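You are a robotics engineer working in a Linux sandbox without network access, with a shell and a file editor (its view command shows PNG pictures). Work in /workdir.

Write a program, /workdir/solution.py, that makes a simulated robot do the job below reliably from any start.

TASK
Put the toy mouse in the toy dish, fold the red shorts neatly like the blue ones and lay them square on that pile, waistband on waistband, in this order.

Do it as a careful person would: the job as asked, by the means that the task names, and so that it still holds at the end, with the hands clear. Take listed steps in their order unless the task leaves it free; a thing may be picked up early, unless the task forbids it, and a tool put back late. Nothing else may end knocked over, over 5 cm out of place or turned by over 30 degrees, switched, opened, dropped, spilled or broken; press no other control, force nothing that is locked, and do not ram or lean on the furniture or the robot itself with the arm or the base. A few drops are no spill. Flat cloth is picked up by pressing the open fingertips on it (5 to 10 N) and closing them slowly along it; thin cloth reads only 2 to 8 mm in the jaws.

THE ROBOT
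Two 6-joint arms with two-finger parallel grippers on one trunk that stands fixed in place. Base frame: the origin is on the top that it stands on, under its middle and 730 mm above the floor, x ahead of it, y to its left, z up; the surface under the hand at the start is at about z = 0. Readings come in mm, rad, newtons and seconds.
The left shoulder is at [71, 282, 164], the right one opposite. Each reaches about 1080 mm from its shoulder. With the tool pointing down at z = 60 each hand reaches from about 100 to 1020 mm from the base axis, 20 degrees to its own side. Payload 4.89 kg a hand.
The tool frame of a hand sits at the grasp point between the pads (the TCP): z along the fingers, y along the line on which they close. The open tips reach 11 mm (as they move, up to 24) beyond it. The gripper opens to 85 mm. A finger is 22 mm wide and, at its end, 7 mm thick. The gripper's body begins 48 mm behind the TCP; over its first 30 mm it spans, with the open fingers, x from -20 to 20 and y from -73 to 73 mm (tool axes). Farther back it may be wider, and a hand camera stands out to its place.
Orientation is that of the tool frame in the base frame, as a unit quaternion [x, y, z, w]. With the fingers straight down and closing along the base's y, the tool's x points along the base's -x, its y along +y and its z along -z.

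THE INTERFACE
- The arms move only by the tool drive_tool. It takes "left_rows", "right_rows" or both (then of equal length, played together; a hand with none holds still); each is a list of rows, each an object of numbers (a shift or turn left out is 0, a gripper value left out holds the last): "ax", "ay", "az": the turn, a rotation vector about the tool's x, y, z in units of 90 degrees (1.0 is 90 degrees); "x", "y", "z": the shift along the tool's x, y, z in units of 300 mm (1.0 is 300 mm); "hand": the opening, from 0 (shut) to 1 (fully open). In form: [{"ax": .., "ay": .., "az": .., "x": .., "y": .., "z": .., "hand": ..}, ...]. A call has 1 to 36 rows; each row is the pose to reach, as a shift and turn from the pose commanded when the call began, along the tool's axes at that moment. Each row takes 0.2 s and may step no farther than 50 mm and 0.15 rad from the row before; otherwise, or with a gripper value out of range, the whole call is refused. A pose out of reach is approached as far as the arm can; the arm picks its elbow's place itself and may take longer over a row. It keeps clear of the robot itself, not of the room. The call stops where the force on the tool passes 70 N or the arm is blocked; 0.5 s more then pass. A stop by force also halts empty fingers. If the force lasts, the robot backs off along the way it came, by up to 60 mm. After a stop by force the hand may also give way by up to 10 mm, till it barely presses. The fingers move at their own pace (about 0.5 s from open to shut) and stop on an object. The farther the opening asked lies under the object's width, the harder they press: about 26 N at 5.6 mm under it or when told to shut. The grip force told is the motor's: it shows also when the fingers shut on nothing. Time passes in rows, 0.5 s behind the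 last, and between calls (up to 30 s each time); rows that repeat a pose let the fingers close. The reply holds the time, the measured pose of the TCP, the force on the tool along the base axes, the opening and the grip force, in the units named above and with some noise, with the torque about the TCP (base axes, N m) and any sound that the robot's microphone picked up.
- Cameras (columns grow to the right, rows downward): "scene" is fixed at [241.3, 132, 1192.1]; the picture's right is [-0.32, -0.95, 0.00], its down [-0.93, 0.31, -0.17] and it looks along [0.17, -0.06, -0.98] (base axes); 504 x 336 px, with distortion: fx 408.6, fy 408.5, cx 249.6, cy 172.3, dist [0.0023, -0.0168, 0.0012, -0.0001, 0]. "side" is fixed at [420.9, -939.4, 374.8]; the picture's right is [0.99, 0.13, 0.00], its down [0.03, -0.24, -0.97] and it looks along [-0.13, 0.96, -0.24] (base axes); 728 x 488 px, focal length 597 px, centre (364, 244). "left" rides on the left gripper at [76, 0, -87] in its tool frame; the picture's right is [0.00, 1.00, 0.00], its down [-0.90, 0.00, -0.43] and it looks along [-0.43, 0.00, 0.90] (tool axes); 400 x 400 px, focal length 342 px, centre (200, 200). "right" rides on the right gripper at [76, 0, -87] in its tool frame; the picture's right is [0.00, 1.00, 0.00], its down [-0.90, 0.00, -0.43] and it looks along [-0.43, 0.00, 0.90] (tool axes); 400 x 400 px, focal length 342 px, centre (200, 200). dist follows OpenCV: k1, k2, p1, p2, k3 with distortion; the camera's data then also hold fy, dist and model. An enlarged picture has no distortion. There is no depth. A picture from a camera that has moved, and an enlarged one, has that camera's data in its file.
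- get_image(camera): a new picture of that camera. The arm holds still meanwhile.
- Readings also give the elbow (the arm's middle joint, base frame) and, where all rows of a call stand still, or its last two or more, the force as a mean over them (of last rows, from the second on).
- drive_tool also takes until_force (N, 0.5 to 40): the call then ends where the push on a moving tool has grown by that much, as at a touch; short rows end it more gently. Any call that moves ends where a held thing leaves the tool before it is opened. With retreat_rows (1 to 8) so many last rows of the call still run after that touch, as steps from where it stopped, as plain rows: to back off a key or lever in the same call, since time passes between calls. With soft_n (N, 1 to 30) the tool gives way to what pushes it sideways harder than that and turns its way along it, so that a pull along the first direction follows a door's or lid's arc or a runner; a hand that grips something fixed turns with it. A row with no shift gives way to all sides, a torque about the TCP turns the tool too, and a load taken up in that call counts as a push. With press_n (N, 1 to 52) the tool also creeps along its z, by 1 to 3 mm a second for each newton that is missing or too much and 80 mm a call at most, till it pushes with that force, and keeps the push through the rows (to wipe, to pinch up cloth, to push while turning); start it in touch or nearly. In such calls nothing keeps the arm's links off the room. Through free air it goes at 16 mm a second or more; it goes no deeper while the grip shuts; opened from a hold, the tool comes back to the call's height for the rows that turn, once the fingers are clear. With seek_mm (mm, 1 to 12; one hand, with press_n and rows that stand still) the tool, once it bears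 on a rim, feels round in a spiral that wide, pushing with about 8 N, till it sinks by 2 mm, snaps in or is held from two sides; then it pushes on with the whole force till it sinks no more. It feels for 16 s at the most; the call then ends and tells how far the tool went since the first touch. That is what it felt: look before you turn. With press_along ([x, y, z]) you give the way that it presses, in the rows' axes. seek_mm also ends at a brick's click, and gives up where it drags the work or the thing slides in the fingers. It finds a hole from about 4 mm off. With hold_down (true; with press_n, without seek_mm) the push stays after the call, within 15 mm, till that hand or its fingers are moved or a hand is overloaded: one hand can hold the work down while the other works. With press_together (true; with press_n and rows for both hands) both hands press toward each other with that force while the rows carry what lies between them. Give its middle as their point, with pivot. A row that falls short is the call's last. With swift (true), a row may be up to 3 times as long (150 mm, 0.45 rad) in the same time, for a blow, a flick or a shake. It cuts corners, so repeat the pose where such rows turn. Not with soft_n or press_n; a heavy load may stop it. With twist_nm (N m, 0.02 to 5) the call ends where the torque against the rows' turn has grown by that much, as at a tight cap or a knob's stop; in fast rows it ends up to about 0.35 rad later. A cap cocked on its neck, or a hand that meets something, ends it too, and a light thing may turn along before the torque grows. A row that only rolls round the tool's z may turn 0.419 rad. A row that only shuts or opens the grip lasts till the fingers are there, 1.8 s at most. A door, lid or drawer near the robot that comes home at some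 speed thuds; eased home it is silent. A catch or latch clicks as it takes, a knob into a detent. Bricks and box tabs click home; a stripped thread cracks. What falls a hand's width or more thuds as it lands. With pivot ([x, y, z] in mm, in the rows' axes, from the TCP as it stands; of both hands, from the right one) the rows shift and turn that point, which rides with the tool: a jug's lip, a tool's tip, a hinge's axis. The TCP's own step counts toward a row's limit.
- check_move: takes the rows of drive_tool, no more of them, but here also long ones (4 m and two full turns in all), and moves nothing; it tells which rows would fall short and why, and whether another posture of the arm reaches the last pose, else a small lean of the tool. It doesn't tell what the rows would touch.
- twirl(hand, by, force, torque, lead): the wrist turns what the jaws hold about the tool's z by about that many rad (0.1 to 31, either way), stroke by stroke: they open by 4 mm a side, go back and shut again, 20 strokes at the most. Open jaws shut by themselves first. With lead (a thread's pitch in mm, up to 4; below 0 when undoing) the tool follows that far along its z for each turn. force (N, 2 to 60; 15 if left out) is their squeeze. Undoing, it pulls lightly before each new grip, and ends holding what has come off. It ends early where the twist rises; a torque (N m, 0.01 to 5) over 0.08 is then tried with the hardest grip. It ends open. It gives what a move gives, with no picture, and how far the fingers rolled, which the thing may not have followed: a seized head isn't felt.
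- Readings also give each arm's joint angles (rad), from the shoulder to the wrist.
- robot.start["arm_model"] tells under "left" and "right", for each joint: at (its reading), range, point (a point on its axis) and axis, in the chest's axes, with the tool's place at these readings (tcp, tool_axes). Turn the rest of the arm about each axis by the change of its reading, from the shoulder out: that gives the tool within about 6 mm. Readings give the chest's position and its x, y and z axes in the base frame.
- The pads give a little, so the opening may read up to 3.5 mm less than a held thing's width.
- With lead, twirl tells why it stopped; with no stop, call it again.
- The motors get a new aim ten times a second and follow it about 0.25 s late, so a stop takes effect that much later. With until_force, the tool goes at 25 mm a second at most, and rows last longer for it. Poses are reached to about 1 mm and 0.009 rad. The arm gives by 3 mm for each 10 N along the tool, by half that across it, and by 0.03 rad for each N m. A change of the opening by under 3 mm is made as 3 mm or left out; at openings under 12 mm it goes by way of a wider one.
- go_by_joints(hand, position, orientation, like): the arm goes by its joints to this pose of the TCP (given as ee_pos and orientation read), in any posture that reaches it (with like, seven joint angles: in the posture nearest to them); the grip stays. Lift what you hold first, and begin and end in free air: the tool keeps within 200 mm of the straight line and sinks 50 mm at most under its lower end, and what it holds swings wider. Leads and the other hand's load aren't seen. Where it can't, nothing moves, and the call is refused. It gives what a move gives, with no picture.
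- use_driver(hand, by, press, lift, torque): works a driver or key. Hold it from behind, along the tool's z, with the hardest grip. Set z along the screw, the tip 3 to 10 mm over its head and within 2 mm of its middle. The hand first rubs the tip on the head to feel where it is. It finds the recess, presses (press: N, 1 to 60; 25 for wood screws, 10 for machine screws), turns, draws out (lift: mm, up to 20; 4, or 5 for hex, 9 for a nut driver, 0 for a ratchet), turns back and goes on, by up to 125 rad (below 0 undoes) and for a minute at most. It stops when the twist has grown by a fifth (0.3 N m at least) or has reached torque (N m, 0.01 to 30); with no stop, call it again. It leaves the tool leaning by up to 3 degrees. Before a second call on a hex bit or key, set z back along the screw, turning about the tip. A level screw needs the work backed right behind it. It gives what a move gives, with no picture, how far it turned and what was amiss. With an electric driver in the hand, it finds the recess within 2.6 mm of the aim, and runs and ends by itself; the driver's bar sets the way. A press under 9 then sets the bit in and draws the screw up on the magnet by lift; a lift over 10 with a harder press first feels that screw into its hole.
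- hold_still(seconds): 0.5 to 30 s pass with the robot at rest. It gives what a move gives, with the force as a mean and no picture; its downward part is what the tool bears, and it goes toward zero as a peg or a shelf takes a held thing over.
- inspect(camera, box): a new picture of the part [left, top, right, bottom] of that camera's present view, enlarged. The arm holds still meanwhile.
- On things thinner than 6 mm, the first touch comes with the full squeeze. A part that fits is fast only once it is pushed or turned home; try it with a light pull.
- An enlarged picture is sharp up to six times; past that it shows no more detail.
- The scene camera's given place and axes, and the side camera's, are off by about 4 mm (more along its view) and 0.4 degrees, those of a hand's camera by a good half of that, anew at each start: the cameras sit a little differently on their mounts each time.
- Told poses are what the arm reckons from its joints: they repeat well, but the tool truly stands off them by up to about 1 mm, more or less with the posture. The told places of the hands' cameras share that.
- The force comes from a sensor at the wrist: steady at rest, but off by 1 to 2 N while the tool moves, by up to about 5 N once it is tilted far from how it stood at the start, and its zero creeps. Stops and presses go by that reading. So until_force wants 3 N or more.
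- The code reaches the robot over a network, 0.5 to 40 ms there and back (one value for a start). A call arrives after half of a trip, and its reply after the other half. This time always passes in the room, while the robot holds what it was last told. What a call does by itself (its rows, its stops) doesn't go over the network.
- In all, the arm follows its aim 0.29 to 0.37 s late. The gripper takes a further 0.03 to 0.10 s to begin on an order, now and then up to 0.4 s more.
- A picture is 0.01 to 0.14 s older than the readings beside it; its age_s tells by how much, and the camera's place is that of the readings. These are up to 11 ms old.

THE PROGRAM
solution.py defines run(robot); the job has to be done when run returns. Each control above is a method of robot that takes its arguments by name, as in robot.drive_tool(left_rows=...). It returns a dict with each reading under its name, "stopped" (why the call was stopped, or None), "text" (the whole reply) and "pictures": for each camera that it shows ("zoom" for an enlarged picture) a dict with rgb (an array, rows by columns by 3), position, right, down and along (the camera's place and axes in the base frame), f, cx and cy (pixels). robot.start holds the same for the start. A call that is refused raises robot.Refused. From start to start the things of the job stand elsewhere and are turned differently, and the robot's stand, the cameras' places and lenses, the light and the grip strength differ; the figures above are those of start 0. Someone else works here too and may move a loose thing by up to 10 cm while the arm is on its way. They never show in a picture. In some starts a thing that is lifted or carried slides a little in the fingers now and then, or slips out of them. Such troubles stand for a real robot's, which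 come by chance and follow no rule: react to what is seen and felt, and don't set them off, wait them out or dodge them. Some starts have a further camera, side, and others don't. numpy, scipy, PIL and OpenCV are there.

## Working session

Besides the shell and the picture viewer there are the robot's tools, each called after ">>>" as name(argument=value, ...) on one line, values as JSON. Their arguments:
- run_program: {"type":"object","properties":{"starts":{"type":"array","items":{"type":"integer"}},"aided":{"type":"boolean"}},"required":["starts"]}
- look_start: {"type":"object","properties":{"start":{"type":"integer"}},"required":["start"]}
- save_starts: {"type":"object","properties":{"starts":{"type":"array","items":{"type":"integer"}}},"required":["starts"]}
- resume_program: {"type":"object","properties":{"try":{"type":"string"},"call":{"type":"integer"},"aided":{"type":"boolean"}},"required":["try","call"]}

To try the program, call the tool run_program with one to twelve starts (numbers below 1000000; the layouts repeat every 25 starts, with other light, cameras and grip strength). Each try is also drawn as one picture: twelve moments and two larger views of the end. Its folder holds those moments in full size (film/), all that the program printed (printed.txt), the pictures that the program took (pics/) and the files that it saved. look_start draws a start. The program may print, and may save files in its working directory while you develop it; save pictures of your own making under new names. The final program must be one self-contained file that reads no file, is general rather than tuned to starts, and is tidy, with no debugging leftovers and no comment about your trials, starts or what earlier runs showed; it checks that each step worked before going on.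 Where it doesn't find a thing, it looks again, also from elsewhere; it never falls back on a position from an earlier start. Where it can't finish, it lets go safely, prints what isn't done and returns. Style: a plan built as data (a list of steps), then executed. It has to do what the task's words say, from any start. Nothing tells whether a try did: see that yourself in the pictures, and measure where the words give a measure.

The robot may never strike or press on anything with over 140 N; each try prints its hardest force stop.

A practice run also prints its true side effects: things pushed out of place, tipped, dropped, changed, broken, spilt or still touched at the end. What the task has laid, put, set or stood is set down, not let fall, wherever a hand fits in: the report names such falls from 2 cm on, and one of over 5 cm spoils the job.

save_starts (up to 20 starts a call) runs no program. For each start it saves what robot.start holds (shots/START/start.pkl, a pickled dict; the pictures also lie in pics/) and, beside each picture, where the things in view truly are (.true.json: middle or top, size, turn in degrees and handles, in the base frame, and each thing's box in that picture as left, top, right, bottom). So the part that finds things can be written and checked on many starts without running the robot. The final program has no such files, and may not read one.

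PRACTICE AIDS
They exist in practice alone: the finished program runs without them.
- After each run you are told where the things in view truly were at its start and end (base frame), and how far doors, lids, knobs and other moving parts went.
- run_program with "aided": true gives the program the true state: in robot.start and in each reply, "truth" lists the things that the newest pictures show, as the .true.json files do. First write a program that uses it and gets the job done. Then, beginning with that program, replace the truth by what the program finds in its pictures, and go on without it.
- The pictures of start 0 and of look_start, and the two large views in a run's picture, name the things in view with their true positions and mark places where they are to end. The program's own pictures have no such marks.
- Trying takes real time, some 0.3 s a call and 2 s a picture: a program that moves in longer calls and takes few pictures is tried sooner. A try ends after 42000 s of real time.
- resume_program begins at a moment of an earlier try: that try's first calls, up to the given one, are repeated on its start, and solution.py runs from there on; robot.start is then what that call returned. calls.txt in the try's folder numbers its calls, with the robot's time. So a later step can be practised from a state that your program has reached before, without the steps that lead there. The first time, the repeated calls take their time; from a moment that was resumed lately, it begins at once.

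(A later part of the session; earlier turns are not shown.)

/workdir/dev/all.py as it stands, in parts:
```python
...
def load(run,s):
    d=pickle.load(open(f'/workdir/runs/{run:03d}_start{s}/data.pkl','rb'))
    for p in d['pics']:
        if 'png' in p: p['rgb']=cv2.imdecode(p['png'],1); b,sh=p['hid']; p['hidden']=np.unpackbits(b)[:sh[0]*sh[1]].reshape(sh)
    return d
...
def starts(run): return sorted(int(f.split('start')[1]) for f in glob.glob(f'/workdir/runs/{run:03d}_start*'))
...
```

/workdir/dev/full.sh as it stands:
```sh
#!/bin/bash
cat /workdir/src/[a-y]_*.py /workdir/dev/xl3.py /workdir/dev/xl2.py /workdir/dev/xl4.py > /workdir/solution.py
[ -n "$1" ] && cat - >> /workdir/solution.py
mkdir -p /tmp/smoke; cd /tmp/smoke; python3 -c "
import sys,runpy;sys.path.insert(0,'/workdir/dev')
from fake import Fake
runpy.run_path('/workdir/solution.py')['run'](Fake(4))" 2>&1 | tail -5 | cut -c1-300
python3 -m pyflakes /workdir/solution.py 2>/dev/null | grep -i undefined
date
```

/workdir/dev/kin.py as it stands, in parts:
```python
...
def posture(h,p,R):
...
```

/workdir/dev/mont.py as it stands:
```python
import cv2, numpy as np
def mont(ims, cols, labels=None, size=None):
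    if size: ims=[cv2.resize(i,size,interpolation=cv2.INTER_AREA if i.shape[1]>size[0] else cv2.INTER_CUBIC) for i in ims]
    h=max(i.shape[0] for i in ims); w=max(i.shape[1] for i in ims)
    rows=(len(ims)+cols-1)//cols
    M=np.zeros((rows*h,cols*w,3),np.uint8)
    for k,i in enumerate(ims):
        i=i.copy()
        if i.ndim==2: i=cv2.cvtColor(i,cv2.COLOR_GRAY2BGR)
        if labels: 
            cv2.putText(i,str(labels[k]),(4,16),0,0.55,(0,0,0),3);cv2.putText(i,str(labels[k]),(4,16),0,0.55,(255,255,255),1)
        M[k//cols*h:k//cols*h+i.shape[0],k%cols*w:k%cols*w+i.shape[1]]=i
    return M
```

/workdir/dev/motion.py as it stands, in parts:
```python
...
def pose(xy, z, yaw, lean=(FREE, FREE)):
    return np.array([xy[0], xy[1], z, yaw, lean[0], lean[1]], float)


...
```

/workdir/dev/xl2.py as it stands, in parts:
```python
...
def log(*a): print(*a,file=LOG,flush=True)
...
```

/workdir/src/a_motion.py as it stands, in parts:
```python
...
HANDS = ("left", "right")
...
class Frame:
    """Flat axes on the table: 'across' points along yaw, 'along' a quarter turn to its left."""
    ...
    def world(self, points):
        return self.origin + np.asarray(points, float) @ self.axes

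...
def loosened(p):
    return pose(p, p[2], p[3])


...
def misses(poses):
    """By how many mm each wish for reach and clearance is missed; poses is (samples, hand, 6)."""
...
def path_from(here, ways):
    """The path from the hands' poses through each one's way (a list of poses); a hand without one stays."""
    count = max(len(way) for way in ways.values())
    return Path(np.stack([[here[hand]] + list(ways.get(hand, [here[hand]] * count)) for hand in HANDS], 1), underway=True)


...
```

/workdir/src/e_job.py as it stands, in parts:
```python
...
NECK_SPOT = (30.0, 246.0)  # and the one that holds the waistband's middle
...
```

View /workdir/v/a.png

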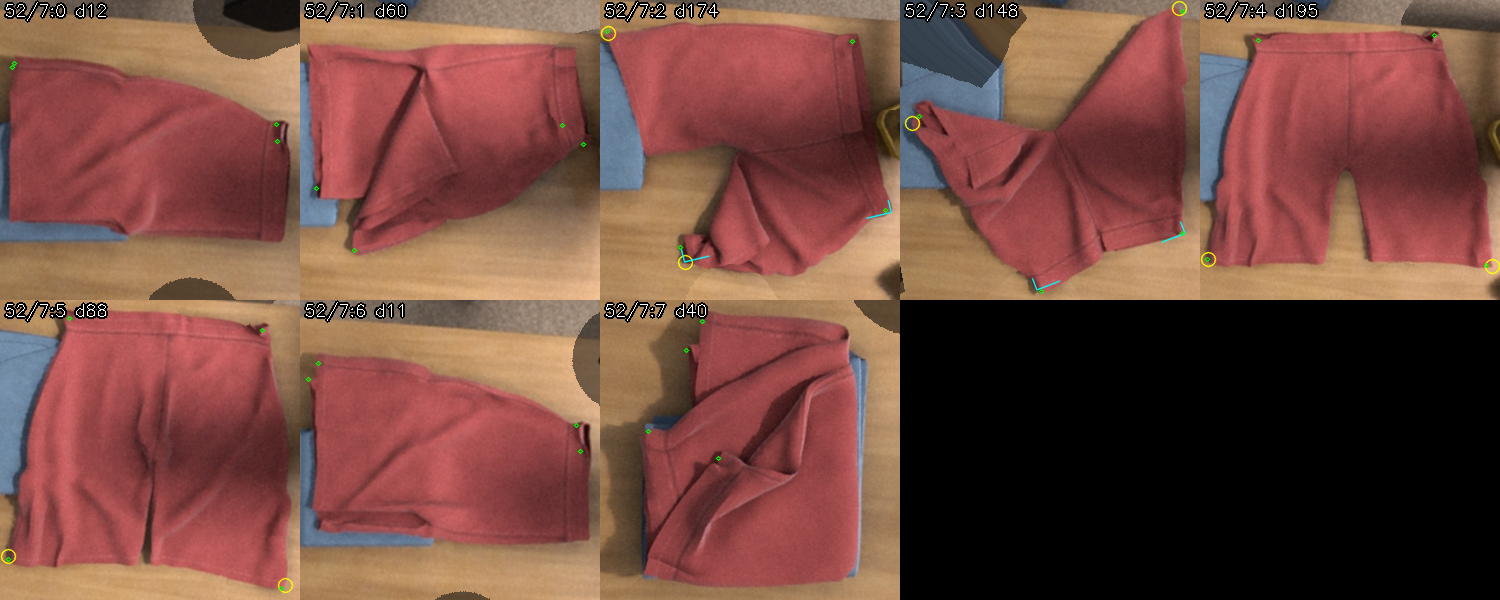

